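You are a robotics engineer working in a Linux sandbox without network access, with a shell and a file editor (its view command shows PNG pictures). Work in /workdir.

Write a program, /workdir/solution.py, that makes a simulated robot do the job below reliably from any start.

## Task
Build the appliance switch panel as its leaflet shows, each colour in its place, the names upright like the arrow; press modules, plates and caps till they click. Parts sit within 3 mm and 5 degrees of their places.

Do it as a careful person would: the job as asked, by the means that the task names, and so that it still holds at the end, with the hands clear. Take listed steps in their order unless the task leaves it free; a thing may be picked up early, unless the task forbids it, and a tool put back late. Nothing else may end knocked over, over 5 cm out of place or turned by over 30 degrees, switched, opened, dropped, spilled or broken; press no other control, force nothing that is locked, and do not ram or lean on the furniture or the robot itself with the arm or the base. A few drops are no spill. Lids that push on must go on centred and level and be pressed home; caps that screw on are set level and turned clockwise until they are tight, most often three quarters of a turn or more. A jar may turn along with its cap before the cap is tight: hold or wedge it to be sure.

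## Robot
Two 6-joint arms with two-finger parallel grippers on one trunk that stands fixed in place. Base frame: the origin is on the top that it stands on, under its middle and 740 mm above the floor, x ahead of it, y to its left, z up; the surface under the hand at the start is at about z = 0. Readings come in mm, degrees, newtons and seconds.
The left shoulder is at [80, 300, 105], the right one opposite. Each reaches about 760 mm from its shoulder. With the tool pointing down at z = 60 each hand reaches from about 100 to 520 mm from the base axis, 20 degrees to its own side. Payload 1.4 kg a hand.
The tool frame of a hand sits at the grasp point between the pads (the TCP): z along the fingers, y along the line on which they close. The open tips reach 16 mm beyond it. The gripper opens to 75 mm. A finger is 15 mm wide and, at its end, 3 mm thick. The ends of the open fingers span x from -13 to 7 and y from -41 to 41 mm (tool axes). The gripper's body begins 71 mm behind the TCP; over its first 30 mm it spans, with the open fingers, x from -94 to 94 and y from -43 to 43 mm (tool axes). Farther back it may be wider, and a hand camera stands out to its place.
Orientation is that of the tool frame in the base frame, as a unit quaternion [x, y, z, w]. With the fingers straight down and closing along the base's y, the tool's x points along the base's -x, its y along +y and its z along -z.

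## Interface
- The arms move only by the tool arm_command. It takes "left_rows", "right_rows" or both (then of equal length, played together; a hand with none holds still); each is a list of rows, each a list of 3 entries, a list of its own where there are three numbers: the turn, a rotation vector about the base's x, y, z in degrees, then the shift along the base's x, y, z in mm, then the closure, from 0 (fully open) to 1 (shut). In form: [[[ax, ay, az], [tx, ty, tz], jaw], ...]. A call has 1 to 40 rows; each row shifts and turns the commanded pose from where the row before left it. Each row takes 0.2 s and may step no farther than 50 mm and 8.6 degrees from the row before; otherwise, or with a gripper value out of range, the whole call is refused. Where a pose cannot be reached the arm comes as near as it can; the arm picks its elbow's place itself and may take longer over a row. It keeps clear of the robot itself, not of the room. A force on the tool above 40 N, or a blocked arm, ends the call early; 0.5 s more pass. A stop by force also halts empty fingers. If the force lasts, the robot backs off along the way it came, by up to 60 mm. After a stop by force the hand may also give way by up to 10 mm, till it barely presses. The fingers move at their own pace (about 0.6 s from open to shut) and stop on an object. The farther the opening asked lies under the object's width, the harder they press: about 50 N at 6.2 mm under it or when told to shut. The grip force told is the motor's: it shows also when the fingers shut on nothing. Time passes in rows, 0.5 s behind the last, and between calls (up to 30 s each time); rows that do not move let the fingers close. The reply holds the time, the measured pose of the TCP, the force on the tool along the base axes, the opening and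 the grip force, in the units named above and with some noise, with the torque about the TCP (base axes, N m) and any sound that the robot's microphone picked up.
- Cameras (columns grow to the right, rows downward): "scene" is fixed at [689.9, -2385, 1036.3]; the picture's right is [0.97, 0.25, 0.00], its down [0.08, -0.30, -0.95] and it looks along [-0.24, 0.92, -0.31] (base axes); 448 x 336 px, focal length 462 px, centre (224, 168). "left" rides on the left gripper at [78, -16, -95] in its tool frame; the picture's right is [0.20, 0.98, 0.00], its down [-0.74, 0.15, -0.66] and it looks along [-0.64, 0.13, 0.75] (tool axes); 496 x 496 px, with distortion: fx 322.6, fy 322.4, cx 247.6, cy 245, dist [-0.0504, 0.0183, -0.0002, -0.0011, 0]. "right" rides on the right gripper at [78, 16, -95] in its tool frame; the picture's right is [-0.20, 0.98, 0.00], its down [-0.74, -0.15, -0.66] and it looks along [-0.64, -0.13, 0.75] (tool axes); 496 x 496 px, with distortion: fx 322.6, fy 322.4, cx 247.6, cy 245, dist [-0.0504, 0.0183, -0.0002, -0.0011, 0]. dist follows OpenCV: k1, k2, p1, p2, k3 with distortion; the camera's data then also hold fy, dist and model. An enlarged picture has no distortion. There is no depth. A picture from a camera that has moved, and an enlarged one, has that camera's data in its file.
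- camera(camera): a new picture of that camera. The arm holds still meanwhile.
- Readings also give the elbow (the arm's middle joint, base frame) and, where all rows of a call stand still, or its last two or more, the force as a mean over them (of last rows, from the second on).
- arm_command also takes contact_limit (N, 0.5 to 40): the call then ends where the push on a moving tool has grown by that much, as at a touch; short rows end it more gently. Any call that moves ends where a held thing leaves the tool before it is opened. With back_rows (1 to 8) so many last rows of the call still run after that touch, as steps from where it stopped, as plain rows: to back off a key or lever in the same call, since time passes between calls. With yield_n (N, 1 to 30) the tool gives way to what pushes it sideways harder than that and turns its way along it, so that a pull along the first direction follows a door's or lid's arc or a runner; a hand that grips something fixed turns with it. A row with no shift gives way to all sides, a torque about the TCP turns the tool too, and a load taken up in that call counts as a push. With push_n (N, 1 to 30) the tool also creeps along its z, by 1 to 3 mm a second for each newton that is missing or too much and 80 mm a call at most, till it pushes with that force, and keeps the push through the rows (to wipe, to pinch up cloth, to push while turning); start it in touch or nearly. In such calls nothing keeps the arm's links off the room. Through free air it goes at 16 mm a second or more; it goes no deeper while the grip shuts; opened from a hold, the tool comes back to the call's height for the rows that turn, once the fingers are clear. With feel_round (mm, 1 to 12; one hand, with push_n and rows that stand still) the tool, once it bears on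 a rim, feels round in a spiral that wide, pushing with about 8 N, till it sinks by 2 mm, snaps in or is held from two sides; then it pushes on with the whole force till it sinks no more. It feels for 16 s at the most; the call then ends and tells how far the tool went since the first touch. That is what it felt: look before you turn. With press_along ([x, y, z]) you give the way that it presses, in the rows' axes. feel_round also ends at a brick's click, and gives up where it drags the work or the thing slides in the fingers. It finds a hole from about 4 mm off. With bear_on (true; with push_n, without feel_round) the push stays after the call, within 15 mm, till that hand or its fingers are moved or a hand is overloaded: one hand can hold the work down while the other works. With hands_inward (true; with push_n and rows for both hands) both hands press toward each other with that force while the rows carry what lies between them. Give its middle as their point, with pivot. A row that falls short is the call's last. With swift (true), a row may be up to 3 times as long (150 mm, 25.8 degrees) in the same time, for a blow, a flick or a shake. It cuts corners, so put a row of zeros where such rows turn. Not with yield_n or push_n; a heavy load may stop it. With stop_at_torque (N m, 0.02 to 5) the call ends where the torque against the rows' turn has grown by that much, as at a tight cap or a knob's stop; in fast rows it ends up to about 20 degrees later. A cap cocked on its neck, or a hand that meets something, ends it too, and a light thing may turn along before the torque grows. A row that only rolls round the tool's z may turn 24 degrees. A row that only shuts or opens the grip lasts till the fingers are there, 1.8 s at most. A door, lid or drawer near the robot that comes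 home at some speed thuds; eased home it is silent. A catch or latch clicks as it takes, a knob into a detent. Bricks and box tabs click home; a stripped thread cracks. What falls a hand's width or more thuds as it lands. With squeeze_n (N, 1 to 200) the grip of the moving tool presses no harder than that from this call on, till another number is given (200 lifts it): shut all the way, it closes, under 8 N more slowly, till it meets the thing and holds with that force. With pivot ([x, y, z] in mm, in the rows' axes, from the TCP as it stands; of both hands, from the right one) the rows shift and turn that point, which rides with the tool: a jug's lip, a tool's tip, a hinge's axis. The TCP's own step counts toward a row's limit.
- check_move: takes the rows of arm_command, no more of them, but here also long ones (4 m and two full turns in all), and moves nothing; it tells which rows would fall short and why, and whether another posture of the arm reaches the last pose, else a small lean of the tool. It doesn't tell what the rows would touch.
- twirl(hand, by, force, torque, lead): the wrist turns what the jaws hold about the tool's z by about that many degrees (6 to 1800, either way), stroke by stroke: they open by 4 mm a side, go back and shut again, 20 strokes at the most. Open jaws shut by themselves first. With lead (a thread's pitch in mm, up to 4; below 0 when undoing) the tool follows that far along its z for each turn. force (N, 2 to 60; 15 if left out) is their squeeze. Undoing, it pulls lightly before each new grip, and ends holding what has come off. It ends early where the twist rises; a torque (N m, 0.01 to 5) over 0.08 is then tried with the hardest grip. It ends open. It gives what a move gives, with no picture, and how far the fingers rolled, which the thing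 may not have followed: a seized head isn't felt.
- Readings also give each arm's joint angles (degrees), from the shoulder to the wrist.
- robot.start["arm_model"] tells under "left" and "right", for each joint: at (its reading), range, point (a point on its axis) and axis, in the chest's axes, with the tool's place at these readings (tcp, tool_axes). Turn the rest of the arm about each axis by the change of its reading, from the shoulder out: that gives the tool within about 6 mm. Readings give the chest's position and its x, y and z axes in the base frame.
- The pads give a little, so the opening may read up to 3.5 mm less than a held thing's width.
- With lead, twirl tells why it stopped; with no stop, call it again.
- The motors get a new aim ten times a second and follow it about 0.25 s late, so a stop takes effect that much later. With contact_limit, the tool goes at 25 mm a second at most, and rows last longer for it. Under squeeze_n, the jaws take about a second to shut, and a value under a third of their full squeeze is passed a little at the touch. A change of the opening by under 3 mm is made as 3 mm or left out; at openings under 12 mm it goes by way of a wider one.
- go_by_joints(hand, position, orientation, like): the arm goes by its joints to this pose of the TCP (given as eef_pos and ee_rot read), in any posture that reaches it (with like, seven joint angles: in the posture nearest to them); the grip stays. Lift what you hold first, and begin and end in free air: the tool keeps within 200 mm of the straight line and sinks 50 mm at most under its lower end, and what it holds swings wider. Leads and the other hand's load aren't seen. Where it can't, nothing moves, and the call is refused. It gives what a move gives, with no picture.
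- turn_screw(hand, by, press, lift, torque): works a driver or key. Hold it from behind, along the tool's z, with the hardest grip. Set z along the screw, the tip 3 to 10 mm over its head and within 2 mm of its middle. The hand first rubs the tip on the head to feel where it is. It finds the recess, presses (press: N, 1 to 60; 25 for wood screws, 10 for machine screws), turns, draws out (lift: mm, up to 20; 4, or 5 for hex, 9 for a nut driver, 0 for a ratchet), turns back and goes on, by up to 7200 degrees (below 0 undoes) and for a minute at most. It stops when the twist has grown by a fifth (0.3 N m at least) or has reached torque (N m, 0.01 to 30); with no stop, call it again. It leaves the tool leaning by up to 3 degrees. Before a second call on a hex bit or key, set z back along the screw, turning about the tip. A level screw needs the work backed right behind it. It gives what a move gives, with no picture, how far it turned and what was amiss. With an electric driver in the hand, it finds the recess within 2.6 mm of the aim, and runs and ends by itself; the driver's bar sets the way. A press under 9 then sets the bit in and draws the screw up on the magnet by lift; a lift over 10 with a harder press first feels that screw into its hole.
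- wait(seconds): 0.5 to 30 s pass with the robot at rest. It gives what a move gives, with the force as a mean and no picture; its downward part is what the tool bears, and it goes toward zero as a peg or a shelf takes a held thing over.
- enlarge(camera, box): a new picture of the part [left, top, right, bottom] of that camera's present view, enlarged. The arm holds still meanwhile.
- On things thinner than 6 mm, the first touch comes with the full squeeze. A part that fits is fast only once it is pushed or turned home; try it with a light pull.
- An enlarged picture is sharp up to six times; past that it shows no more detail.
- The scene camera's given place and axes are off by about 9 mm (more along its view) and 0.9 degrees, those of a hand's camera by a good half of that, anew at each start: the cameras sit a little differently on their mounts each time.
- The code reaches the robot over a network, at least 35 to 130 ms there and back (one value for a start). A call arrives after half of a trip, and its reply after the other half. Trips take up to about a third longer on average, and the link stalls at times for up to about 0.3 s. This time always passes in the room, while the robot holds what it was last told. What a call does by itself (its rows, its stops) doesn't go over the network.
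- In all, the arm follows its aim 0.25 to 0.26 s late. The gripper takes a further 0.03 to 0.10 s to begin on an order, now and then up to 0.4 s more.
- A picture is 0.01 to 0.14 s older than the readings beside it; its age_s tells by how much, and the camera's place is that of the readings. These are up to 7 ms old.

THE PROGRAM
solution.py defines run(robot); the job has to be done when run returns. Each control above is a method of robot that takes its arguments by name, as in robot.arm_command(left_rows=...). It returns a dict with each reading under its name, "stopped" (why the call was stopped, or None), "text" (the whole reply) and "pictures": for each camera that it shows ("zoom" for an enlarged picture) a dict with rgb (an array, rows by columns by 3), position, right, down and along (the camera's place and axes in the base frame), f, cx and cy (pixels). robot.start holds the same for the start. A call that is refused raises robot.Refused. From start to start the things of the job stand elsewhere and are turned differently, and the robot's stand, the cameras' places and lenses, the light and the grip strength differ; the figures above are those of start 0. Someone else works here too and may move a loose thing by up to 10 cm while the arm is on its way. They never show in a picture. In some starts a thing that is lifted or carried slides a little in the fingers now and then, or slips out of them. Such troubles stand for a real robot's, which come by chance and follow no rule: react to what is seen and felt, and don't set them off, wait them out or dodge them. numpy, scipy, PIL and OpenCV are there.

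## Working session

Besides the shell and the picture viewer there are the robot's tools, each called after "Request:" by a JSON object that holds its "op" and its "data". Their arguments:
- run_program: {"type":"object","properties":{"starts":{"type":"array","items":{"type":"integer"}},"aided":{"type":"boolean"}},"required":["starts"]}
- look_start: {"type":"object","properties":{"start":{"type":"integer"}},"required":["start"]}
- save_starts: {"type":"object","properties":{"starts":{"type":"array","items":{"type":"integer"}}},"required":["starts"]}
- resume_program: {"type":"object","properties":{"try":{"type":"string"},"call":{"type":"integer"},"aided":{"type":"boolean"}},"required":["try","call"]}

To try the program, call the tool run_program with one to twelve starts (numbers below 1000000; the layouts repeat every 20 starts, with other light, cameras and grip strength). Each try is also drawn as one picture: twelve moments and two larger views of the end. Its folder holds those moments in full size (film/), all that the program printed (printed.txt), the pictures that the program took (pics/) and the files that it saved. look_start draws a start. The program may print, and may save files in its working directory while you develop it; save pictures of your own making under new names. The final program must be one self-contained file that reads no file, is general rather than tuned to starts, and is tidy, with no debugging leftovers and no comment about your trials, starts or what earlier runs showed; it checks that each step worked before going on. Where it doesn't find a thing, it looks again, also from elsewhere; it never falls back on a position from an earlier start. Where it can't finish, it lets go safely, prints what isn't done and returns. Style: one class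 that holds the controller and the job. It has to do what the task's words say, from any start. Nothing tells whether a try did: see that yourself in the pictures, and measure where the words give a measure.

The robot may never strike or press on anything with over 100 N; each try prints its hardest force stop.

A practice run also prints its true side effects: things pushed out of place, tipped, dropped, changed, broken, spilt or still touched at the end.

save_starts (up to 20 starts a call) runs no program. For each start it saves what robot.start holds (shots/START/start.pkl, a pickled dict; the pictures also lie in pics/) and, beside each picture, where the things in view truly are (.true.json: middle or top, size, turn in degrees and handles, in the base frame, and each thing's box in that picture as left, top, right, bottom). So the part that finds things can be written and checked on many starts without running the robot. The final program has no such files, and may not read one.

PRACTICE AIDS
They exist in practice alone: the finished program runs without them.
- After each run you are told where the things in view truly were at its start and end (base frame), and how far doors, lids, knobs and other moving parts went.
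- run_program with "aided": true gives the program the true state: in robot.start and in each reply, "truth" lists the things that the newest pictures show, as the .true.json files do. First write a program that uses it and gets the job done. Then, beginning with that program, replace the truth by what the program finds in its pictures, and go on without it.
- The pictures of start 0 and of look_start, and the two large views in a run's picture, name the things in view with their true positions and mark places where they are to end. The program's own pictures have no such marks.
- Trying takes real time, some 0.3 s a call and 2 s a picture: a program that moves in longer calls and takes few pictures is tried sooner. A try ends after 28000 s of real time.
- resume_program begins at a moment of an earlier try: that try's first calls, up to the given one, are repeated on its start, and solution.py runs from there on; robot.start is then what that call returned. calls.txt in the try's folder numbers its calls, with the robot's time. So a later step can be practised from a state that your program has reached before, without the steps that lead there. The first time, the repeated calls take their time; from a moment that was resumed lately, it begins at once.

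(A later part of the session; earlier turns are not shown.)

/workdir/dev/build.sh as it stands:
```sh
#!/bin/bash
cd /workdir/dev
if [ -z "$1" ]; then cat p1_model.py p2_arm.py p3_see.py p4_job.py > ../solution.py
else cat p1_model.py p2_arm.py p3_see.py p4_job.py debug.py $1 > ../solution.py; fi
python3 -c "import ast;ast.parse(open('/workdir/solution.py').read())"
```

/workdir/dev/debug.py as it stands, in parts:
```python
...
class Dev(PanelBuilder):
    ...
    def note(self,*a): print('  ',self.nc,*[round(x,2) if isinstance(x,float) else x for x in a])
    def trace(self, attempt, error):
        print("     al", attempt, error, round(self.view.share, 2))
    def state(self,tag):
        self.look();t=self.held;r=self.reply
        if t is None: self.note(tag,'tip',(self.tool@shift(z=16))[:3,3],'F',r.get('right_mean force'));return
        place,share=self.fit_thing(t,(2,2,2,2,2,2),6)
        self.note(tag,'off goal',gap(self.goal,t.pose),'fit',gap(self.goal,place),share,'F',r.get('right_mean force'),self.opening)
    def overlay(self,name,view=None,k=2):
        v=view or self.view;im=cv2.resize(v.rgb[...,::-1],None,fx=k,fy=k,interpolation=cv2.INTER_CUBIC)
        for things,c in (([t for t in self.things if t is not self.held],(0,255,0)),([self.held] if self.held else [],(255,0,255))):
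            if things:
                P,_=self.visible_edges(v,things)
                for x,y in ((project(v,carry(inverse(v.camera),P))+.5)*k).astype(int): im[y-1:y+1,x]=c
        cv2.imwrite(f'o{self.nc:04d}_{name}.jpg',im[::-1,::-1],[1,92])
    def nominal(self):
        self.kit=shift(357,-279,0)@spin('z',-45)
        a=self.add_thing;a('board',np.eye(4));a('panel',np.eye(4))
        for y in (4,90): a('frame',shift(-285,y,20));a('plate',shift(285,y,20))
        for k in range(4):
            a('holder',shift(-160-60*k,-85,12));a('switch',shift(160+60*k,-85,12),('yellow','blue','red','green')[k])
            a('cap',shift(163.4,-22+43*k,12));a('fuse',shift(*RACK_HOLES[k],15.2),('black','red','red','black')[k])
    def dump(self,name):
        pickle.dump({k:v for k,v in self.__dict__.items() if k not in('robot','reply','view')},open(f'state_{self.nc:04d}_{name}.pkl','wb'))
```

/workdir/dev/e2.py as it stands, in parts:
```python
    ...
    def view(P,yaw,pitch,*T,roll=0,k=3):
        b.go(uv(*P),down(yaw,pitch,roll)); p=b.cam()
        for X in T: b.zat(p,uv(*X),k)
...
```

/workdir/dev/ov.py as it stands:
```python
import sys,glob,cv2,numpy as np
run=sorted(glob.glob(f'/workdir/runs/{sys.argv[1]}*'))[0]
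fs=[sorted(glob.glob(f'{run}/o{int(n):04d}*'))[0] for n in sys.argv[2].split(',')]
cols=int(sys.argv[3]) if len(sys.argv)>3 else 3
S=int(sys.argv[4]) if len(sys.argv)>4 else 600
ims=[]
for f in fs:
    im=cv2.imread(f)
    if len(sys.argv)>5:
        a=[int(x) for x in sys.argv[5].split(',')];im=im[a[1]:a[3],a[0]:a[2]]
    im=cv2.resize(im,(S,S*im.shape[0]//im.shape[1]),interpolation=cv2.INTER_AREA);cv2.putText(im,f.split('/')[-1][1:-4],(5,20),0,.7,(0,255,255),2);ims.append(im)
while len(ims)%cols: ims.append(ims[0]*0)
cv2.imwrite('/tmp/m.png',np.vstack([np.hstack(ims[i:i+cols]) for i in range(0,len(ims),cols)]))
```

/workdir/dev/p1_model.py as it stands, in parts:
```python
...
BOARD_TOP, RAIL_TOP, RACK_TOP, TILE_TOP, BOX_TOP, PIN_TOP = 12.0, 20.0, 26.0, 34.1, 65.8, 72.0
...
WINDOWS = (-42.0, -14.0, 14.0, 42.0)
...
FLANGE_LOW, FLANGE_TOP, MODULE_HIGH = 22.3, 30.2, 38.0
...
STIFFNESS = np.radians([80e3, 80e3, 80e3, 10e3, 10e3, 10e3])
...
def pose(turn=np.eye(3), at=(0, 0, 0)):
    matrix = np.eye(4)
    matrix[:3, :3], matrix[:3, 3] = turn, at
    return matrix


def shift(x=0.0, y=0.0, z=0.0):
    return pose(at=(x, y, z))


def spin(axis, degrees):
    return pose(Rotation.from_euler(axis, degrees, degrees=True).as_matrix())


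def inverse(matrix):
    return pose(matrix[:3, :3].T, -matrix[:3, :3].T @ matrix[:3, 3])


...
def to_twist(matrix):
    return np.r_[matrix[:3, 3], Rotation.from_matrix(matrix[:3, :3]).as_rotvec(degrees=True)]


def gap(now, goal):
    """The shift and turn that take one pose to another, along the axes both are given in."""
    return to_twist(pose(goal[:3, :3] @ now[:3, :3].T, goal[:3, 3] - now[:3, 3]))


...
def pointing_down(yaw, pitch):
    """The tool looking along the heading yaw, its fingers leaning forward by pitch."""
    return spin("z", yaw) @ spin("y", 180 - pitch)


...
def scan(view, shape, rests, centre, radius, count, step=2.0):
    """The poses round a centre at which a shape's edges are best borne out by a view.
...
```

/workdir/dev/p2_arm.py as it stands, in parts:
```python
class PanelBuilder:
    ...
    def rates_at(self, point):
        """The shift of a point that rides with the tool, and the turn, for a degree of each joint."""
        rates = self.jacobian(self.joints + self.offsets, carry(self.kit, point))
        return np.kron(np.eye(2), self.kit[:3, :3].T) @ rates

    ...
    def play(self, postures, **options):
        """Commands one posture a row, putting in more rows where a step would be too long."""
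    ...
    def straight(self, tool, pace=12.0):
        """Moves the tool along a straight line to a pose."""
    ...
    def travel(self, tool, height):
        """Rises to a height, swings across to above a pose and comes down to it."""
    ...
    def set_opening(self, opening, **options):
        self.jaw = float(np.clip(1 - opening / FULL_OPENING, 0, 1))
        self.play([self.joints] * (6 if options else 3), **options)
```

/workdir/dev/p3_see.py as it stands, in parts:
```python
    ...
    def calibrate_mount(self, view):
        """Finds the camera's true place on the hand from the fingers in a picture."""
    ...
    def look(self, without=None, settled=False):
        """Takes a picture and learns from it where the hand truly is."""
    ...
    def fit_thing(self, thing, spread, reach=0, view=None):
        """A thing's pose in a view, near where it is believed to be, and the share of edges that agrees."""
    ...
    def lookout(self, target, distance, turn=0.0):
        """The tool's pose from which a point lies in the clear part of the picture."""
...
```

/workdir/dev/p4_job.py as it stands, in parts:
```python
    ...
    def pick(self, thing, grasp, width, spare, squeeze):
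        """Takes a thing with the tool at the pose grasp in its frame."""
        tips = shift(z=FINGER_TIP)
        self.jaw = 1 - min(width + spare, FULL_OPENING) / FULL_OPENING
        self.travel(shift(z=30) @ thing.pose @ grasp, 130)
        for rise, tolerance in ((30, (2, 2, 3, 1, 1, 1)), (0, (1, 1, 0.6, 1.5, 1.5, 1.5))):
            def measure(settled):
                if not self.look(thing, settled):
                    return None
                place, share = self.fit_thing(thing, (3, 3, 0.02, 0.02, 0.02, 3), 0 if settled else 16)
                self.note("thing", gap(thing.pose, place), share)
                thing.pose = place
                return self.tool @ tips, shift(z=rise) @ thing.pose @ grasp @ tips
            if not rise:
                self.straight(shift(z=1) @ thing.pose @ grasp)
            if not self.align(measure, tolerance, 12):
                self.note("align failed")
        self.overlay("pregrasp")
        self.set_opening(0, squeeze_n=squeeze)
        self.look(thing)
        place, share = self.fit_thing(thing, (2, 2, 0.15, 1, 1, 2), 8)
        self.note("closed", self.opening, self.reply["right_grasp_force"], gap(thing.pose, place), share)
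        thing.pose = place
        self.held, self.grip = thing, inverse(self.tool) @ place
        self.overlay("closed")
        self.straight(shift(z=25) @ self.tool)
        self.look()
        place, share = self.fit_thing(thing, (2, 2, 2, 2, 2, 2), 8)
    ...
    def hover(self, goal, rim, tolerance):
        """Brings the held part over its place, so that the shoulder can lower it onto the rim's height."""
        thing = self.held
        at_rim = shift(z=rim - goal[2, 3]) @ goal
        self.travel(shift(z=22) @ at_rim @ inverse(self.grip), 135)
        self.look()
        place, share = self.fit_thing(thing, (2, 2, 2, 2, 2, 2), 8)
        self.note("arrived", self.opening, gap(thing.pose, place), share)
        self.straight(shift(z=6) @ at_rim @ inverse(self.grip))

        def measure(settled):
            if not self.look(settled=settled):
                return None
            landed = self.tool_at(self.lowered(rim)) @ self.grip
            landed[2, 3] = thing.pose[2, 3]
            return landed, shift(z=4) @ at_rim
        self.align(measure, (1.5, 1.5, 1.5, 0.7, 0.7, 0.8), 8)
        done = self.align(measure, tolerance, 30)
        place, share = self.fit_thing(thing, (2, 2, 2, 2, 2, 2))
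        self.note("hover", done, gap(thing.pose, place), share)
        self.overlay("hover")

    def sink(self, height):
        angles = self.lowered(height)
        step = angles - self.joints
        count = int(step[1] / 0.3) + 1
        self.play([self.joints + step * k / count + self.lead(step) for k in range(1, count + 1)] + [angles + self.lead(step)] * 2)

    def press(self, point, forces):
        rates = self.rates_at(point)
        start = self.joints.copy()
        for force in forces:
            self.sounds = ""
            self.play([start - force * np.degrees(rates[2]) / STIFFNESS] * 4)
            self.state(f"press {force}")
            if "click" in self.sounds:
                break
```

```bash
cd /workdir/dev && python3 - <<'E'
s=open('p4_job.py').read()
s=s.replace("""        self.travel(shift(z=30) @ thing.pose @ grasp, 130)
        for rise""","""        self.travel(shift(z=30) @ thing.pose @ grasp, 130)
        self.look(thing)
        if self.fit_thing(thing, (3, 3, 0.02, 0.02, 0.02, 3), 16)[1] < 0.45:
            self.overlay("lost")
            self.travel(self.lookout(thing.pose[:3, 3], 260), 130)
            self.look(thing)
            self.overlay("lookout")
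            found = []
            for place, _ in scan(self.view, thing.shape, [shift(z=thing.pose[2, 3]) @ spin("z", a) for a in range(-90, 90, 5)], thing.pose[:2, 3], 120, 8):
                if all(np.linalg.norm(place[:3, 3] - other.pose[:3, 3]) > 12 for other in self.things if other is not thing):
                    thing.pose = place
                    found.append(self.fit_thing(thing, (3, 3, 0.02, 0.02, 0.02, 5), 4))
            self.note("search", [(to_twist(p).round(), round(s, 2)) for p, s in found])
            thing.pose = max(found, key=lambda f: f[1])[0]
            self.travel(shift(z=30) @ thing.pose @ grasp, 130)
        for rise""")
s=s.replace("""        thing.pose = place
        self.held,""","""        assert self.opening > width - 4
        thing.pose = place
        self.held,""")
s=s.replace("""        self.note("arrived", self.opening, gap(thing.pose, place), share)
""","""        self.note("arrived", self.opening, gap(thing.pose, place), share)
        assert self.opening > 2
""")
s=s.replace("""                self.note("thing", gap(thing.pose, place), share)
""","""                if not settled:
                    self.note("thing", gap(thing.pose, place), share)
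""")
a=s.index("    def press")
s=s[:a]+'''    def press(self, point, forces):
        for force in forces:
            self.sounds = ""
            self.play([self.joints - force * np.degrees(self.rates_at(point)[2]) / STIFFNESS] * 4)
            self.state(f"press {force}")
            if "click" in self.sounds:
                break
'''
open('p4_job.py','w').write(s)
s=open('debug.py').read()
s=s.replace('''        print("     al", attempt, error, round(self.view.share, 2))''','''        self.last=(attempt,error,round(self.view.share,2))
        if self.verbose: print("     al",*self.last)
    verbose=False
    def align(self,*a,**k):
        r=super().align(*a,**k);print('      align',r,*getattr(self,'last',()));return r''')
open('debug.py','w').write(s)
E
cat > t2.py <<'E'
def run(robot):
    b=Dev(robot);b.nominal()
    print(b.calibrate_mount(b.view))
    for P in ((0,0,30),(250,0,20),(-250,-20,20)):
        b.travel(b.lookout(P,280),160);print(b.look(),b.view.share);b.overlay('look')
    def get(kind,n): return [t for t in b.things if t.kind==kind][n]
    def grasp(z,yaw,pitch): return shift(z=z)@pointing_down(yaw,pitch)@shift(z=-16)
    def release(w):
        t=b.held;b.play([b.joints]*3);b.set_opening(w);b.held=None;t.pose=b.goal
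        b.straight(shift(z=25)@b.tool);b.look(t);p,s=b.fit_thing(t,(2,2,2,2,2,2),10);b.note('final',gap(b.goal,p),s);t.pose=p;b.overlay('final');b.dump('placed')
    F=(5,10,15,20,25,30,35,40)
    for n,y in ((1,40),(0,-40)):
        print('FRAME')
        t=get('frame',n);b.pick(t,grasp(2.2,0,10),52,14,40)
        b.goal=shift(0,y,BOX_TOP);b.hover(b.goal,71,(.4,.4,1.5,1.5,.7,.4))
        b.sink(64);b.state('sunk');release(62)
    for kind,n,x,y,g,w,sp,op in [('switch',n,x,40,grasp(FLANGE_LOW+1.5+p/10,0,p),42,14,52) for n,x,p in ((3,42,20),(2,-42,14),(1,14,10),(0,-14,10))]+[('holder',n,WINDOWS[n],-40,grasp(FLANGE_TOP+2,90,10),20.6,12,24) for n in range(4)]:
        print(kind.upper(),n)
        t=get(kind,n);b.pick(t,g,w,sp,40)
        b.goal=shift(x,y,72.8-22.3);b.hover(b.goal,72.8,(.3,.3,1.5,2,2,.8))
        b.sink(66);b.state('sunk');b.overlay('sunk')
        b.straight(shift(z=-2)@b.goal@inverse(b.grip),4);b.state('down');b.overlay('down')
        b.press(t.pose[:3,3]+(0,0,26),F);b.overlay('pressed');release(op)
    for n,y in ((1,40),(0,-40)):
        print('PLATE')
        t=get('plate',n);b.pick(t,grasp(5,0,20),52,14,40)
        b.goal=shift(0,y,72.8);b.hover(b.goal,88.8-9,(.4,.4,1.5,1.5,.7,.4))
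        b.sink(72);b.state('sunk');b.overlay('sunk')
        b.press(t.pose[:3,3]+(0,0,5),F);b.overlay('pressed');release(62)
    for n,x in ((1,-42),):
        print('FUSE')
        t=get('fuse',n);b.pick(t,grasp(19,75,10),6.2,14,25)
        b.goal=shift(x,-40,70);b.hover(b.goal,88.5,(.25,.25,1.5,2,2,5))
        b.sink(83);b.state('sunk');b.overlay('sunk')
        b.straight(shift(z=2)@b.goal@inverse(b.grip),4);b.state('down');b.overlay('down');release(16)
E
./build.sh t2.py
```

```text
(no output)
```

Request:
{"op": "run_program", "data": {"starts": [14]}}

```text
start 14: the program crashed; ended at 559 s after 551 calls; force stops 3, the hardest at 55 N; side effects: none; picture: runs/013_start14/film.png
truly, at the start (base frame, mm): grid frame middle [219.0, -14.0, 24.0], turned -45.0 degrees; grid frame middle [158.0, -75.0, 24.0], turned -45.0 degrees; front plate middle [622.0, -417.0, 26.0], turned -45.0 degrees; front plate middle [561.0, -478.0, 26.0], turned -45.0 degrees; red switch module middle [495.0, -537.0, 31.0], turned -45.0 degrees; fuse holder middle [184.0, -226.0, 31.0], turned -45.0 degrees; yellow switch module middle [410.0, -453.0, 31.0], turned -45.0 degrees; fuse holder middle [141.0, -184.0, 31.0], turned -45.0 degrees; green switch module middle [537.0, -580.0, 31.0], turned -45.0 degrees; fuse holder middle [99.0, -141.0, 31.0], turned -45.0 degrees; blue switch module middle [453.0, -495.0, 31.0], turned -45.0 degrees; fuse holder middle [57.0, -99.0, 31.0], turned -45.0 degrees; tiled switch panel middle [357.0, -279.0, 42.0], turned -45.0 degrees; switch kit board middle [357.0, -279.0, 13.0], turned -45.0 degrees
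truly, at the end (base frame, mm): grid frame middle [385.0, -251.0, 70.0], turned -45.0 degrees; grid frame middle [329.0, -308.0, 70.0], turned -45.0 degrees; red three amp fuse middle [260.0, -144.0, 28.0], turned -45.0 degrees; black five amp fuse middle [234.0, -169.0, 28.0], turned -45.0 degrees; red three amp fuse middle [285.0, -118.0, 28.0], turned -45.0 degrees; front plate middle [622.0, -417.0, 26.0], turned -45.0 degrees; front plate middle [561.0, -478.0, 26.0], turned -45.0 degrees; red switch module middle [352.0, -217.0, 82.0], turned -45.0 degrees; fuse holder middle [184.0, -226.0, 31.0], turned -45.0 degrees; yellow switch module middle [375.0, -241.0, 70.0], turned -45.0 degrees; fuse holder middle [141.0, -184.0, 31.0], turned -45.0 degrees; green switch module middle [415.0, -280.0, 70.0], turned -45.0 degrees; fuse holder middle [99.0, -141.0, 31.0], turned -45.0 degrees; blue switch module middle [395.0, -261.0, 70.0], turned -45.0 degrees; fuse holder middle [57.0, -99.0, 31.0], turned -45.0 degrees; tiled switch panel middle [357.0, -279.0, 42.0], turned -45.0 degrees
1: the arm would meet the robot's body; short by 31.0 mm and 0.0 degrees)", 'stops so far: 4, the hardest at 55 N']
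   !! 535 548.2 None ["right hand out of reach, approached as far as the arm can: row 1 (row 1: the arm would meet the robot's body; short by 32.0 mm and 0.0 degrees)", 'stops so far: 4, the hardest at 55 N']
   !! 537 549.3 None ["right hand out of reach, approached as far as the arm can: row 1 (row 1: the arm would meet the robot's body; short by 33.0 mm and 0.0 degrees)", 'stops so far: 4, the hardest at 55 N']
   !! 539 550.5 None ["right hand out of reach, approached as far as the arm can: row 1 (row 1: the arm would meet the robot's body; short by 35.0 mm and 0.0 degrees)", 'stops so far: 4, the hardest at 55 N']
   !! 541 551.7 None ["right hand out of reach, approached as far as the arm can: row 1 (row 1: the arm would meet the robot's body; short by 36.0 mm and 1.0 degrees)", 'stops so far: 4, the hardest at 55 N']
   !! 543 552.9 None ["right hand out of reach, approached as far as the arm can: row 1 (row 1: the arm would meet the robot's body; short by 37.0 mm and 1.0 degrees)", 'stops so far: 4, the hardest at 55 N']
   !! 545 554.1 None ["right hand out of reach, approached as far as the arm can: row 1 (row 1: the arm would meet the robot's body; short by 38.0 mm and 1.0 degrees)", 'stops so far: 4, the hardest at 55 N']
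   !! 547 555.3 None ["right hand out of reach, approached as far as the arm can: row 1 (row 1: the arm would meet the robot's body; short by 38.0 mm and 1.0 degrees)", 'stops so far: 4, the hardest at 55 N']
   !! 549 556.4 None ["right hand out of reach, approached as far as the arm can: row 1 (row 1: the arm would meet the robot's body; short by 38.0 mm and 1.0 degrees)", 'stops so far: 4, the hardest at 55 N']
      align False 11 [ -0.86  -4.54 -26.59  -0.86   0.21   0.08] 0.68
   549 align failed
   !! 550 559.0 None ['stops so far: 4, the hardest at 55 N']
   551 closed 0.0 16.6 [ 0.04  0.2   0.02  0.43 -0.22 -0.12] 0.73
Traceback (most recent call last):
  File "solution.py", line 942, in run
    t=get(kind,n);b.pick(t,g,w,sp,40)
                  ~~~~~~^^^^^^^^^^^^^
  File "solution.py", line 837, in pick
    assert self.opening > width - 4
           ^^^^^^^^^^^^^^^^^^^^^^^^
AssertionError
```

```bash
cd /workdir && grep -v "None \['stops so far[^,]*, the hardest at [0-9]* N'\]" runs/013_start14/printed.txt | cut -c1-260 | head -190; ls runs/013_start14 | tr '\n' ' '
```

```text
True
True 0.8155079044680146
True 0.7690091055070186
True 0.7961006832446557
FRAME
   9 thing [-0.01  0.17  0.   -0.   -0.   -0.05] 0.84
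      align True 1 [-1.3   0.6   0.2  -0.09  0.14  0.36] 0.79
   13 thing [-0.04 -0.    0.   -0.   -0.    0.01] 0.84
      align True 6 [-0.01  0.08  0.71  0.47 -0.02 -0.08] 0.83
   27 closed 51.1 34.0 [-0.    0.13  0.05 -0.1  -0.05 -0.04] 0.8
   29 lifted 51.1 [ 0.03 -0.04  0.08 -0.04  0.16 -0.08] 0.83
   31 arrived 51.1 [-0.04 -0.07  0.08  0.35  0.13 -0.04] 0.78
      align True 3 [ 0.99  0.95  0.62  0.31 -0.08  0.01] 0.78
      align True 1 [ 0.03 -0.15  0.11  0.17  0.05  0.01] 0.8
   42 hover True [-0.19 -0.01  0.22  0.06  0.18 -0.07] 0.79
   44 sunk off goal [-0.53 -0.21  1.04 -0.82  0.42  0.04] fit [-0.77 -0.19  1.41 -0.69  0.43 -0.1 ] 0.75 F [-2.98, -0.82, 1.68] 51.1
   48 final [-0.64  0.13  1.06  0.04  0.46 -0.24] 0.73
FRAME
   51 thing [ 0.01  0.2   0.   -0.   -0.   -0.02] 0.82
      align True 0 [ 0.36  1.76 -0.66  0.32 -0.37 -0.  ] 0.76
   53 thing [-0.04 -0.23  0.   -0.   -0.    0.15] 0.84
      align True 8 [-0.1  -0.2  -0.29  0.18 -0.11  0.25] 0.75
   71 closed 51.1 34.2 [-0.05  0.42  0.06 -0.29  0.08 -0.22] 0.81
   73 lifted 51.1 [-0.08  0.07  0.39  0.37  0.17  0.  ] 0.86
   75 arrived 51.1 [ 0.02 -0.01  0.19  0.18 -0.    0.06] 0.81
      align True 1 [-0.03 -0.33  0.13  0.08  0.22 -0.03] 0.68
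      align True 1 [-0.06 -0.15  0.2   0.12  0.17 -0.06] 0.69
   82 hover True [-0.09  0.    0.25  0.19  0.08  0.05] 0.83
   84 sunk off goal [-0.7   0.03  1.29 -0.73  0.46 -0.09] fit [-1.    0.13  1.86 -0.46  0.53 -0.19] 0.77 F [-2.89, 0.02, 1.95] 51.1
   88 final [-0.73  0.1   1.67 -0.14  0.32 -0.09] 0.78
SWITCH 3
   91 thing [ 0.34 -0.05  0.   -0.    0.    0.18] 0.79
      align False 8 [ 7.36  2.91  3.11 -2.09  3.98  0.21] 0.7
   109 align failed
   111 thing [ 0.06 -0.14 -0.   -0.    0.    0.58] 0.74
      align False 11 [ 2.59  0.42  4.08 -0.73  4.82  0.04] 0.77
   134 align failed
   136 closed 41.0 34.2 [-0.09 -0.27 -0.02 -0.16  0.4  -0.17] 0.76
   138 lifted 41.0 [ 0.18 -0.18 -0.29 -0.2   0.51 -0.24] 0.75
   140 arrived 41.0 [ 0.3  -0.16 -0.1  -0.01 -0.09 -0.36] 0.69
      align True 2 [-0.06 -0.57 -0.49  0.18 -0.25 -0.  ] 0.74
      align True 5 [-0.11  0.02  0.28  0.59 -0.23 -0.69] 0.74
   157 hover True [ 0.17 -0.04  0.09  0.05 -0.26 -0.32] 0.69
   159 sunk off goal [-0.36 -0.52  8.12 -2.34  1.59  0.66] fit [-0.02 -0.56  7.93 -2.34  1.69  0.14] 0.75 F [-2.83, -0.6, -0.5] 41.0
   161 down off goal [-0.47 -0.2   1.64 -0.28  0.16  0.17] fit [-0.1  -0.31  1.49 -0.67  0.16 -0.28] 0.66 F None 41.0
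   163 press 5 off goal [-0.49 -0.22  1.55 -0.31  0.16  0.17] fit [-0.   -0.29  1.33 -0.8   0.19 -0.23] 0.66 F [-1.02, -0.36, 3.38] 41.0
   165 press 10 off goal [-0.49 -0.23  1.3  -0.34  0.18  0.19] fit [-1.78 -0.34  0.68 -0.47  3.16 -0.4 ] 0.69 F [-0.05, 0.03, 8.47] 41.0
   167 press 15 off goal [-0.5  -0.22  1.22 -0.38  0.2   0.19] fit [-1.97 -0.27  0.67 -0.54  3.32 -0.19] 0.7 F [0.08, 0.2, 14.44] 41.0
   169 press 20 off goal [-0.52 -0.24  1.13 -0.45  0.25  0.19] fit [-2.07 -0.15  0.8  -0.72  3.02  0.25] 0.71 F [-0.83, -0.27, 19.08] 41.0
   171 press 25 off goal [-0.55 -0.29  1.04 -0.59  0.35  0.18] fit [-2.01 -0.02  0.92 -0.73  2.64  0.36] 0.68 F [0.08, -0.4, 22.81] 41.0
   173 press 30 off goal [-0.6  -0.28  1.06 -0.58  0.37  0.21] fit [-2.07 -0.39  0.59 -0.97  3.38 -0.22] 0.7 F [-1.05, -0.53, 28.9] 41.0
   175 press 35 off goal [-0.61 -0.3   1.07 -0.57  0.39  0.21] fit [-2.05 -0.43  0.6  -1.03  3.38 -0.27] 0.7 F [-1.08, -0.78, 33.67] 41.0
   !! 176 206.2 stopped in row 4 (right hand): the arm was blocked (hand on something outside); the commanded pose is now the measured one ['stops so far: 1', 'stopped in row 4 (right hand): the arm was blocked (hand on something outside); the commanded pose i
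   177 press 40 off goal [-0.51 -0.34  1.34 -0.56  0.45  0.2 ] fit [-0.08 -0.53  1.12 -1.05  0.58 -0.52] 0.68 F [-1.81, -0.78, 37.38] 41.0
   !! 178 207.8 None ['stops so far: 1']
   !! 179 208.9 None ['stops so far: 1']
   !! 180 210.6 None ['stops so far: 1']
   181 final [-0.76  0.19  1.22 -0.19  0.43 -0.03] 0.82
SWITCH 2
   !! 182 215.1 None ['stops so far: 1']
   184 thing [ 0.24 -0.04  0.   -0.    0.    0.01] 0.79
   !! 185 217.2 None ['stops so far: 1']
   !! 187 218.9 None ['stops so far: 1']
   !! 189 220.6 None ['stops so far: 1']
   !! 191 222.4 None ['stops so far: 1']
   !! 193 224.1 None ['stops so far: 1']
   !! 195 226.0 None ['stops so far: 1']
   !! 197 227.8 None ['stops so far: 1']
   !! 199 229.5 None ['stops so far: 1']
   !! 201 231.2 None ['stops so far: 1']
   !! 203 233.0 None ['stops so far: 1']
   !! 205 234.7 None ['stops so far: 1']
   !! 207 236.4 None ['stops so far: 1']
      align False 11 [ 9.35  3.67 16.58  1.39 -2.47  0.03] 0.79
   207 align failed
   !! 208 237.8 None ['stops so far: 1']
   209 thing [-0.   -0.15 -0.   -0.    0.    0.12] 0.79
   !! 210 239.7 None ['stops so far: 1']
   !! 212 241.4 None ['stops so far: 1']
   !! 214 243.1 None ['stops so far: 1']
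   !! 216 244.9 None ['stops so far: 1']
   !! 218 246.6 None ['stops so far: 1']
   !! 220 248.3 None ['stops so far: 1']
      align True 6 [ 0.29  0.25  0.61  0.72 -0.73 -0.27] 0.81
   !! 222 250.5 None ['stops so far: 1']
   223 closed 41.0 34.3 [-0.28 -1.02 -0.01 -0.08  0.06 -0.18] 0.76
   !! 224 252.5 None ['stops so far: 1']
   225 lifted 41.3 [ 0.12  0.   -0.05 -0.02 -0.04  0.08] 0.74
   !! 226 259.1 None ['stops so far: 1']
   227 arrived 41.3 [-1.46 -0.22  1.12 -0.78 -0.72 -0.28] 0.49
   !! 228 260.7 None ['stops so far: 1']
   !! 230 262.4 None ['stops so far: 1']
   !! 232 264.1 None ['stops so far: 1']
   !! 234 265.8 None ['stops so far: 1']
   !! 236 267.5 None ['stops so far: 1']
   !! 238 269.3 None ['stops so far: 1']
      align True 5 [ 0.85  1.38  1.76  0.08 -0.45  0.13] 0.73
   !! 241 271.3 None ['stops so far: 1']
   !! 243 273.0 None ['stops so far: 1']
   !! 245 274.8 None ['stops so far: 1']
   !! 247 276.5 None ['stops so far: 1']
   !! 249 278.2 None ['stops so far: 1']
   !! 251 279.9 None ['stops so far: 1']
   !! 253 281.6 None ['stops so far: 1']
   !! 255 283.3 None ['stops so far: 1']
   !! 257 285.1 None ['stops so far: 1']
   !! 259 286.7 None ['stops so far: 1']
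   !! 261 288.4 None ['stops so far: 1']
   !! 263 290.1 None ['stops so far: 1']
   !! 265 291.8 None ['stops so far: 1']
   !! 267 293.5 None ['stops so far: 1']
   !! 269 295.2 None ['stops so far: 1']
   !! 271 297.0 None ['stops so far: 1']
   !! 273 298.7 None ['stops so far: 1']
   !! 275 300.5 None ['stops so far: 1']
   !! 277 302.2 None ['stops so far: 1']
   !! 279 303.9 None ['stops so far: 1']
   !! 281 305.6 None ['stops so far: 1']
   !! 283 307.3 None ['stops so far: 1']
   !! 285 309.0 None ['stops so far: 1']
   !! 287 310.7 None ['stops so far: 1']
   !! 289 312.4 None ['stops so far: 1']
   !! 291 314.2 None ['stops so far: 1']
   !! 293 315.9 None ['stops so far: 1']
   !! 295 317.6 None ['stops so far: 1']
   !! 297 319.3 None ['stops so far: 1']
   !! 299 321.0 None ['stops so far: 1']
      align False 29 [ 1.08  1.02  0.95 -2.31  0.92  0.46] 0.73
   299 hover False [-1.32 -0.26  1.39 -0.84 -1.04  0.03] 0.48
   !! 300 323.3 None ['stops so far: 1']
   301 sunk off goal [-2.25 -0.18 21.27  2.02 -0.27 -0.15] fit [-3.61 -0.37 22.94  1.18 -1.53  0.08] 0.5 F [-4.16, -0.55, 8.89] 41.0
   !! 302 325.9 None ['stops so far: 1']
   303 down off goal [-5.16  0.68 18.38  1.48 -0.13  0.77] fit [-5.25  0.25 19.79  0.5  -2.95  1.2 ] 0.52 F None 41.0
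   !! 304 327.8 None ['stops so far: 1']
   305 press 5 off goal [-7.7   0.49 16.9   1.43  0.5   0.91] fit [-7.83  0.06 18.38  0.44 -2.34  1.3 ] 0.52 F [-0.69, 0.64, 8.38] 41.0
   !! 306 329.6 None ['stops so far: 1']
   307 press 10 off goal [-10.88   0.43  15.41   1.27   1.09   1.12] fit [-11.03  -0.    16.89   0.28  -1.66   1.46] 0.53 F [-0.58, 0.6, 12.55] 41.0
   !! 308 331.4 None ['stops so far: 1']
   309 press 15 off goal [-10.97   0.46  15.11   1.27   1.13   0.99] fit [-11.12   0.21  16.48   0.63  -1.26   1.36] 0.48 F [-1.59, -0.1, 18.17] 41.0
   !! 310 333.2 None ['stops so far: 1']
   311 press 20 off goal [-11.44   0.42  14.49   1.24   1.51   0.9 ] fit [-10.01   0.25  14.63   0.81   2.27   0.76] 0.5 F [-0.71, -0.25, 21.78] 41.0
   !! 312 334.9 None ['stops so far: 1']
   313 press 25 off goal [-12.5    0.41  12.51   0.99   1.83   0.41] fit [-12.68   0.08  13.52   0.07   2.17   0.65] 0.54 F [-0.62, 0.37, 26.98] 41.3
   !! 314 336.7 None ['stops so far: 1']
   315 press 30 off goal [-13.41   0.18   9.61   0.63   2.24   0.18] fit [-12.07  -0.04  10.44   0.04   3.22   0.38] 0.47 F [-0.62, -0.18, 31.99] 41.3
   !! 316 338.7 None ['stops so far: 1']
   317 press 35 off goal [-14.18  -0.04   6.55   0.22   2.69  -0.  ] fit [-15.56  -0.47   5.41  -0.42   1.47  -0.08] 0.46 F [0.18, 0.13, 36.49] 41.3
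   !! 318 340.2 stopped in row 3 (right hand): the force on the tool passed its limit at 55 N (the readings are from after the stop); the commanded pose is now the measured one ['stops so far: 2, the hardest at 55 N', 'stopped in row 3 (right hand): the force 
   319 press 40 off goal [-15.41  -0.07  -0.15  -0.09   3.84  -0.72] fit [-15.39  -0.95   1.08  -0.81   3.52  -0.54] 0.51 F [0.14, -0.35, 39.45] 41.3
   323 final [-1.4   0.08 -1.61  0.15 -0.3  -0.34] 0.36
SWITCH 1
   326 thing [ 0.18 -0.03  0.   -0.   -0.    0.06] 0.8
      align True 1 [-1.37  0.42 -1.54  0.65  0.63 -0.07] 0.77
   330 thing [ 0.04 -0.06  0.   -0.    0.   -0.07] 0.8
      align False 11 [-1.74  1.14 -0.95  1.13  0.67  0.26] 0.77
   353 align failed
   355 closed 41.3 33.9 [-0.11 -3.3   0.   -0.09  0.11  0.16] 0.74
   357 lifted 41.3 [ 0.06 -0.29 -0.15 -0.38  0.22 -0.45] 0.78
   359 arrived 41.3 [-0.08 -0.3  -0.03 -0.4   0.19 -0.33] 0.76
      align True 2 [ 0.45  0.39 -1.16  0.35 -0.24 -0.04] 0.7
      align True 8 [-0.27  0.09  0.46  0.42  0.1   0.33] 0.7
   382 hover True [-0.4  -0.1   0.29 -0.35  0.14 -0.23] 0.74
   384 sunk off goal [-0.62 -0.11 13.98 -1.67  0.89 -0.39] fit [-1.18 -0.12 14.16 -1.96  1.47 -0.5 ] 0.72 F [0.26, -0.09, 1.5] 41.3
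   386 down off goal [-0.8   0.35  1.75 -0.02 -0.29 -0.09] fit [-1.37  0.39  2.19 -0.51 -0.02 -0.24] 0.69 F None 41.3
   388 press 5 off goal [-0.78  0.36  1.69 -0.04 -0.3  -0.05] fit [-1.34  0.36  2.18 -0.6  -0.1  -0.28] 0.69 F [0.59, 0.02, 7.02] 41.3
   390 press 10 off goal [-0.8   0.36  1.66 -0.04 -0.3  -0.05] fit [-1.43  0.3   2.09 -0.71  0.04 -0.35] 0.69 F [-1.3, -1.0, 10.87] 41.3
   392 press 15 off goal [-0.73  0.38  1.58 -0.05 -0.27 -0.05] fit [-1.3   0.35  2.   -0.61  0.04 -0.31] 0.69 F [-1.2, -0.62, 16.11] 41.3
   394 press 20 off goal [-0.82  0.4   1.54  0.02 -0.18 -0.1 ] fit [-1.34  0.36  1.97 -0.54  0.07 -0.37] 0.68 F [-1.7, -1.28, 21.25] 41.3
   396 press 25 off goal [-0.83  0.44  1.4   0.11 -0.02 -0.15] fit [-1.44  0.45  1.81 -0.34  0.47 -0.31] 0.68 F [-0.68, -0.94, 24.53] 41.3
   398 press 30 off goal [-0.82  0.45  1.3   0.11  0.01 -0.15] fit [-1.62  0.38  1.79 -0.55  0.82 -0.5 ] 0.69 F [-3.15, -0.97, 30.91] 41.3
   400 press 35 off goal [-0.83  0.45  1.25  0.09  0.02 -0.15] fit [-1.75  0.28  1.71 -0.74  1.06 -0.6 ] 0.7 F [-3.45, -0.82, 35.6] 41.3
   !! 401 422.0 stopped in row 3 (right hand): the force on the tool passed its limit at 42 N (the readings are from after the stop); the commanded pose is now the measured one ['stops so far: 3, the hardest at 55 N', 'stopped in row 3 (right hand): the force 
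   402 press 40 off goal [-0.82  0.45  1.37  0.11  0.07 -0.14] fit [-1.63  0.34  1.86 -0.59  0.92 -0.48] 0.69 F [-1.65, -0.55, 39.48] 41.3
   406 final [-0.4   0.43  1.31 -0.35 -1.76 -0.11] 0.75
SWITCH 0
   409 thing [ 0.27 -0.06  0.   -0.    0.    0.09] 0.79
      align True 0 [1.9  1.71 1.05 0.47 0.15 0.59] 0.79
   411 thing [ 0.07 -0.08  0.   -0.    0.   -0.15] 0.77
      align True 8 [-0.35  0.18 -0.25  0.74 -0.72  0.14] 0.82
   429 closed 41.0 33.6 [-0.04 -1.43  0.01 -0.43  0.24 -0.29] 0.76
   431 lifted 41.0 [ 0.07 -0.06  0.08 -0.18 -0.18 -0.14] 0.79
   433 arrived 41.0 [-0.06 -0.23  0.08 -0.3  -0.   -0.29] 0.76
      align True 5 [-1.7   1.56  1.15  0.35  0.66  0.09] 0.7
      align True 14 [ 0.06 -0.08  1.63 -0.88  0.86 -0.19] 0.69
   474 hover True [-0.43  0.15  0.31  0.03  0.13  0.18] 0.7
   476 sunk off goal [-0.25 -0.4  16.49  0.01 -0.5   0.2 ] fit [-0.53 -0.38 16.63 -0.06 -0.31  0.13] 0.7 F [-1.29, -0.39, 2.58] 41.0
   478 down off goal [-0.23  0.15  7.94  0.23 -0.67  0.26] fit [-0.45  0.17  8.28  0.06 -1.21  0.04] 0.74 F None 41.0
   480 press 5 off goal [-0.24  0.17  7.94  0.24 -0.57  0.26] fit [-0.41  0.21  8.27  0.11 -1.22 -0.02] 0.73 F [1.17, 0.12, 9.38] 41.0
   482 press 10 off goal [-0.22  0.18  7.91  0.23 -0.6   0.27] fit [-0.45  0.22  8.28  0.08 -1.2   0.08] 0.73 F [-0.17, 0.31, 12.22] 41.0
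   !! 483 502.6 None ['heard: snap', 'stops so far: 3, the hardest at 55 N']
calls.txt film film.png o0002_look.jpg o0004_look.jpg o0006_look.jpg o0025_pregrasp.jpg o0027_closed.jpg o0029_lifted.jpg o0042_hover.jpg o0048_final.jpg o0069_pregrasp.jpg o0071_closed.jpg o0073_lifted.jpg o0082_hover.jpg o0088_final.jpg o0134_pregrasp.jpg o0136_closed.jpg o0138_lifted.jpg o0157_hover.jpg o0159_sunk.jpg o0161_down.jpg o0177_pressed.jpg o0181_final.jpg o0221_pregrasp.jpg o0223_closed.jpg o0225_lifted.jpg o0299_hover.jpg o0301_sunk.jpg o0303_down.jpg o0319_pressed.jpg o0323_final.jpg o0353_pregrasp.jpg o0355_closed.jpg o0357_lifted.jpg o0382_hover.jpg o0384_sunk.jpg o0386_down.jpg o0402_pressed.jpg o0406_final.jpg o0427_pregrasp.jpg o0429_closed.jpg o0431_lifted.jpg o0474_hover.jpg o0476_sunk.jpg o0478_down.jpg o0494_pressed.jpg o0498_final.jpg o0549_pregrasp.jpg pics printed.txt solution.py state_0048_placed.pkl state_0088_placed.pkl state_0181_placed.pkl state_0323_placed.pkl state_0406_placed.pkl state_0498_placed.pkl 
```

```bash
cd /workdir && grep -v "None \['stops so far[^,]*\(, the hardest at [0-9]* N\)\?'\]" runs/013_start14/printed.txt | cut -c1-240 | awk '/^ +48[2-9]|!! 48|f{f=1} f' | head -40; grep -n heard runs/013_start14/printed.txt | cut -c1-150; python3 dev/ov.py 013 157,177,181,225,299,323,476,494,498 3 620 200,250,900,950
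```

```text
271:   !! 483 502.6 None ['heard: snap', 'stops so far: 3, the hardest at 55 N']awk: cmd. line:1: /^ +48[2-9]|!! 48|f{f=1} f
awk: cmd. line:1:  ^ unterminated regexp
```

View /tmp/m.png

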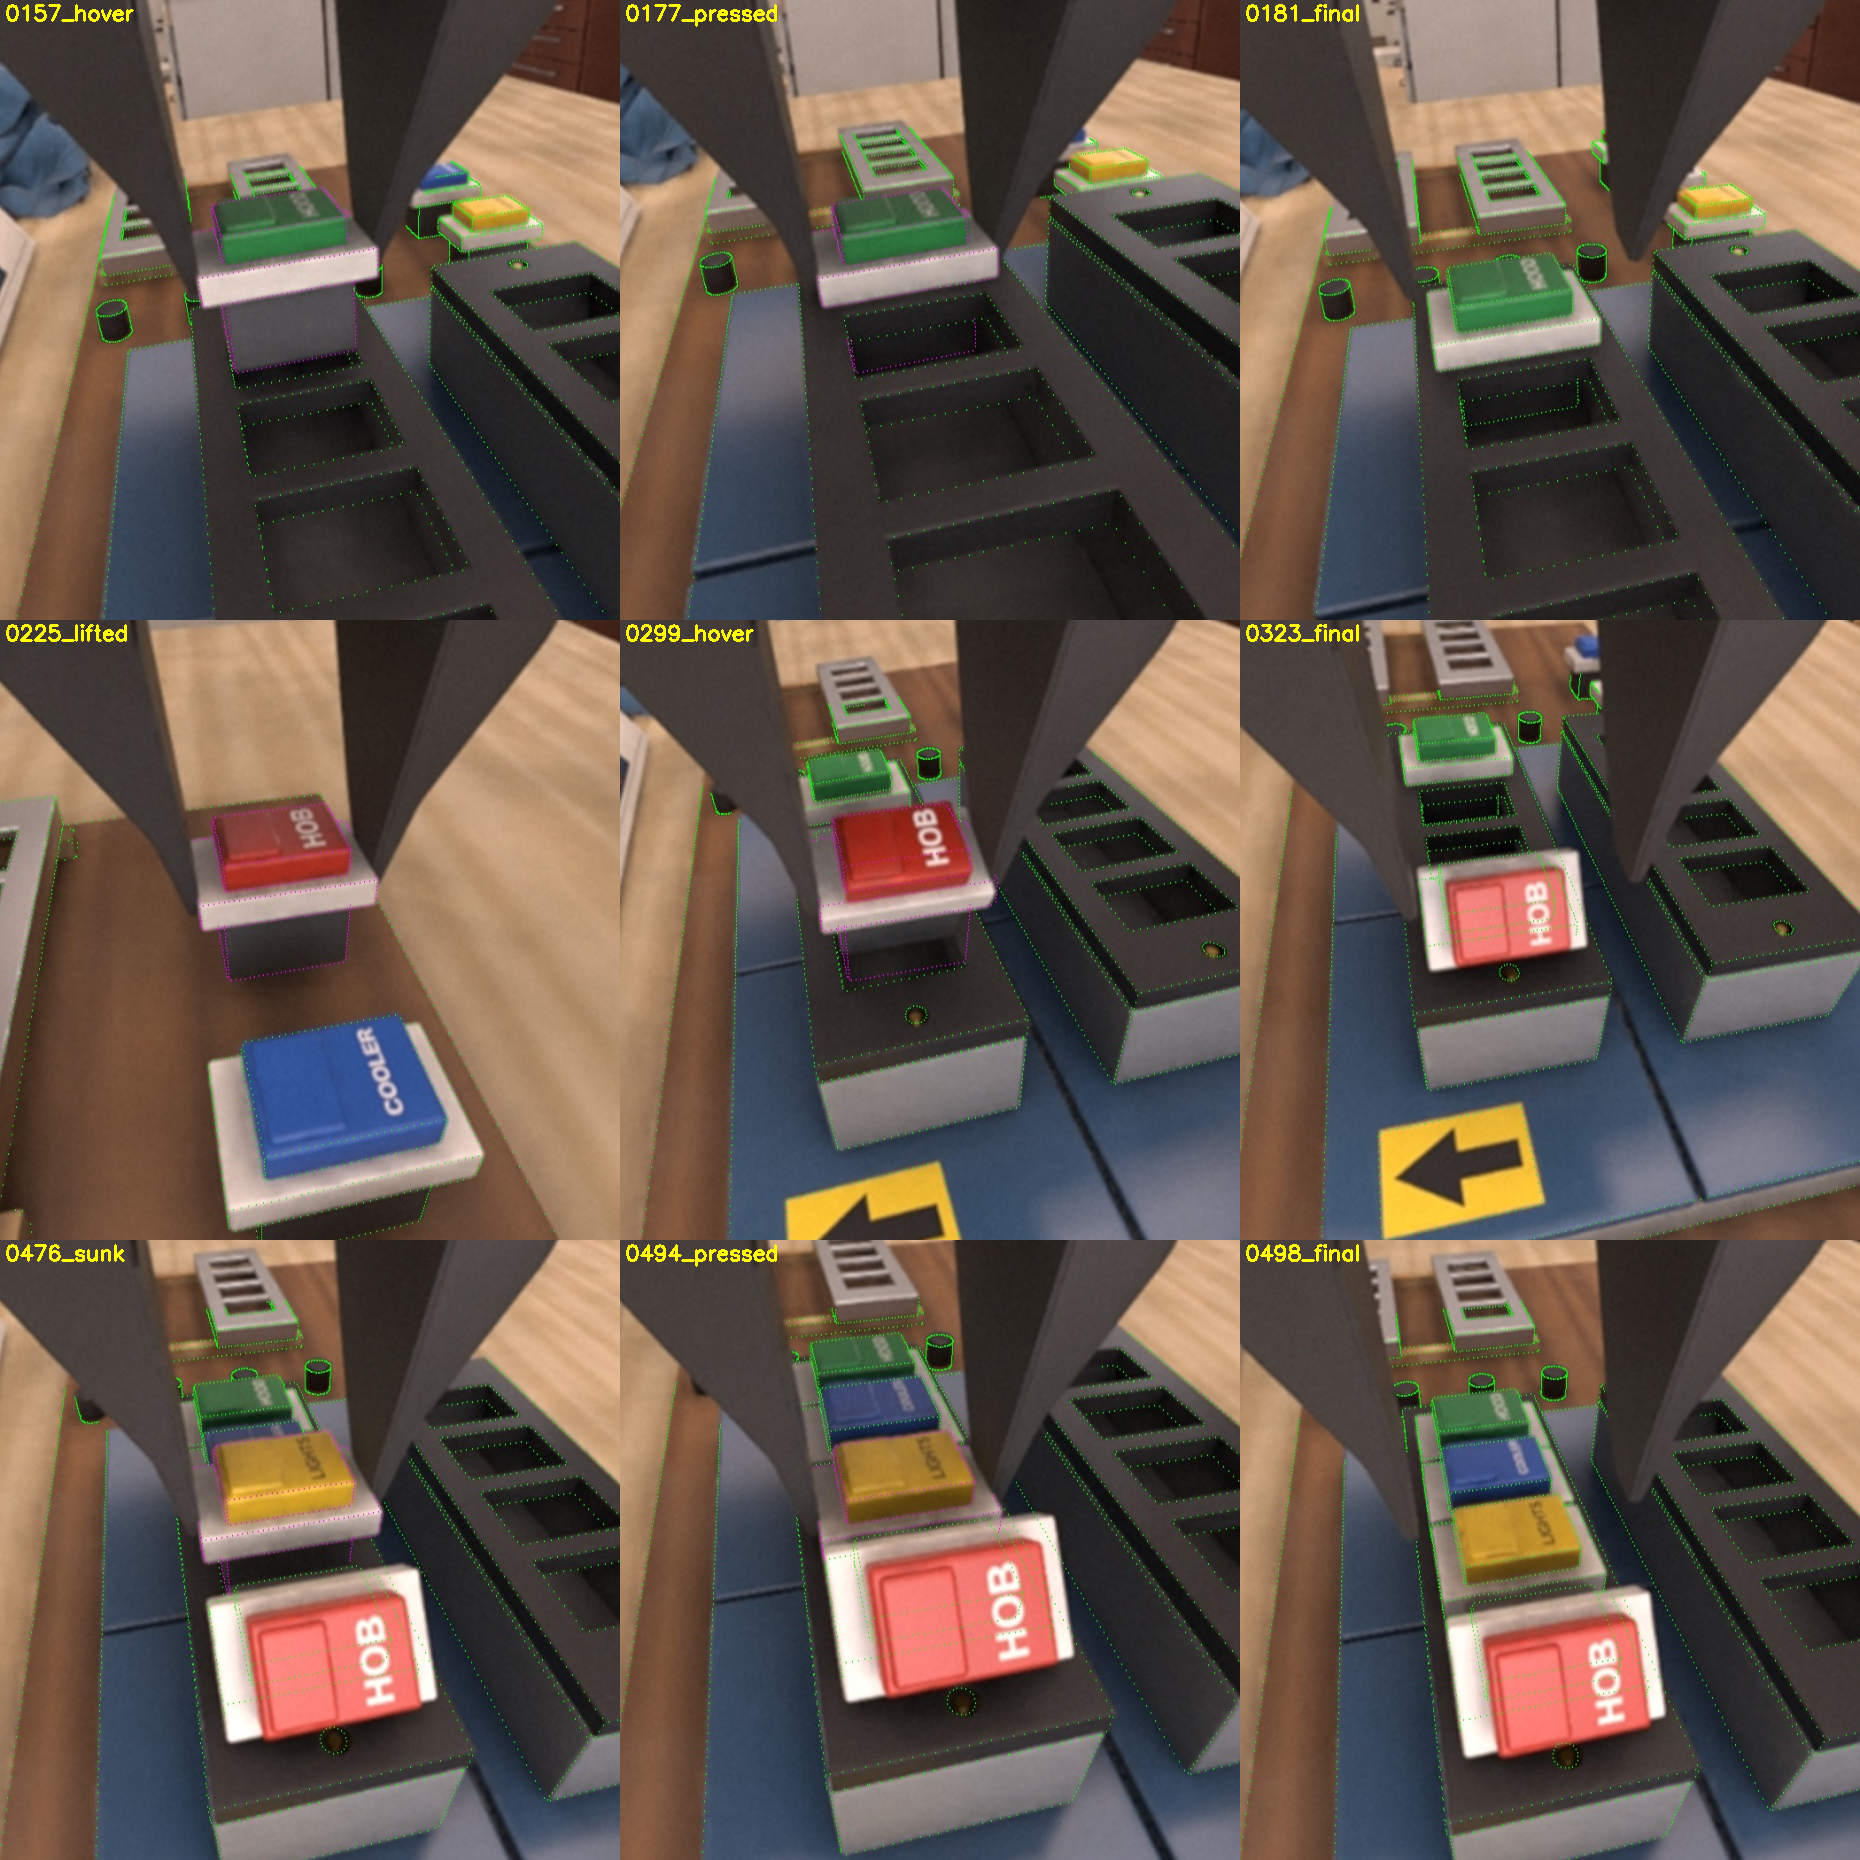

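```bash
cd /workdir && sed -n '268,310p' runs/013_start14/printed.txt | grep -v "None \['stops so far" | cut -c1-260; grep -n "heard" -r runs/*/printed.txt | cut -c1-200 | head; sed -n '222,230p' runs/013_start14/calls.txt; ls runs/013_start14/film
```

```text
   480 press 5 off goal [-0.24  0.17  7.94  0.24 -0.57  0.26] fit [-0.41  0.21  8.27  0.11 -1.22 -0.02] 0.73 F [1.17, 0.12, 9.38] 41.0
   482 press 10 off goal [-0.22  0.18  7.91  0.23 -0.6   0.27] fit [-0.45  0.22  8.28  0.08 -1.2   0.08] 0.73 F [-0.17, 0.31, 12.22] 41.0
   !! 483 502.6 None ['heard: snap', 'stops so far: 3, the hardest at 55 N']
   484 press 15 off goal [-0.21  0.04  2.18 -0.11 -0.31  0.25] fit [-0.23  0.05  2.65 -0.31 -1.3   0.07] 0.71 F [0.43, -0.01, 15.41] 41.0
   486 press 20 off goal [-0.19  0.02  1.34 -0.15 -0.17  0.24] fit [-0.23  0.    1.73 -0.36 -0.9   0.15] 0.71 F [-0.21, -0.37, 22.3] 41.0
   488 press 25 off goal [-0.16  0.02  1.25 -0.14 -0.13  0.22] fit [-0.24 -0.01  1.66 -0.39 -0.79  0.09] 0.71 F [-0.28, -0.5, 25.49] 41.0
   490 press 30 off goal [-0.1   0.03  1.19 -0.12 -0.12  0.21] fit [-0.21 -0.    1.66 -0.37 -0.78  0.08] 0.72 F [-2.45, -0.97, 31.36] 41.0
   492 press 35 off goal [-0.1   0.01  1.15 -0.11 -0.12  0.2 ] fit [-0.23 -0.02  1.64 -0.38 -0.76  0.14] 0.71 F [-1.18, -0.77, 36.63] 41.0
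   !! 493 511.3 stopped in row 3 (right hand): the force on the tool passed its limit at 42 N (the readings are from after the stop); the commanded pose is now the measured one ['stops so far: 4, the hardest at 55 N', 'stopped in row 3 (right hand): the force 
   494 press 40 off goal [-0.17  0.06  1.19 -0.17 -0.22  0.18] fit [-0.31  0.    1.7  -0.52 -0.87  0.1 ] 0.72 F [-2.88, -0.64, 39.78] 41.0
   498 final [-0.48  0.11  2.02 -0.47 -0.84  0.37] 0.79
HOLDER 0
   !! 499 520.2 None ["right hand out of reach, approached as far as the arm can: row 17 (row 17: the arm would meet the robot's body; short by 5.0 mm and 0.0 degrees)", 'stops so far: 4, the hardest at 55 N']
   501 thing [ 0.16  0.02  0.    0.   -0.    0.46] 0.73
      align False 11 [-1.11 -3.86  0.83 -0.86  0.21 -0.08] 0.67
   524 align failed
   !! 525 542.4 None ["right hand out of reach, approached as far as the arm can: row 1 (row 1: the arm would meet the robot's body; short by 9.0 mm and 1.0 degrees)", 'stops so far: 4, the hardest at 55 N']
   526 thing [ 0.04 -0.02  0.    0.   -0.   -0.01] 0.72
   !! 527 543.6 None ["right hand out of reach, approached as far as the arm can: row 1 (row 1: the arm would meet the robot's body; short by 28.0 mm and 0.0 degrees)", 'stops so far: 4, the hardest at 55 N']
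   !! 529 544.7 None ["right hand out of reach, approached as far as the arm can: row 1 (row 1: the arm would meet the robot's body; short by 29.0 mm and 0.0 degrees)", 'stops so far: 4, the hardest at 55 N']
   !! 531 545.8 None ["right hand out of reach, approached as far as the arm can: row 1 (row 1: the arm would meet the robot's body; short by 30.0 mm and 0.0 degrees)", 'stops so far: 4, the hardest at 55 N']
   !! 533 547.0 None ["right hand out of reach, approached as far as the arm can: row 1 (row 1: the arm would meet the robot's body; short by 31.0 mm and 0.0 degrees)", 'stops so far: 4, the hardest at 55 N']
   !! 535 548.2 None ["right hand out of reach, approached as far as the arm can: row 1 (row 1: the arm would meet the robot's body; short by 32.0 mm and 0.0 degrees)", 'stops so far: 4, the hardest at 55 N']
runs/013_start14/printed.txt:271:   !! 483 502.6 None ['heard: snap', 'stops so far: 3, the hardest at 55 N']
222 250.5 s arm_command
223 250.6 s camera
224 252.5 s arm_command
225 252.6 s camera
226 259.1 s arm_command
227 259.2 s camera
228 260.7 s arm_command
229 260.8 s camera
230 262.4 s arm_command
00_0s.png
01_31s.png
02_57s.png
03_86s.png
04_112s.png
05_144s.png
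06_192s.png
07_241s.png
08_304s.png
09_379s.png
10_468s.png
11_559s.png
```

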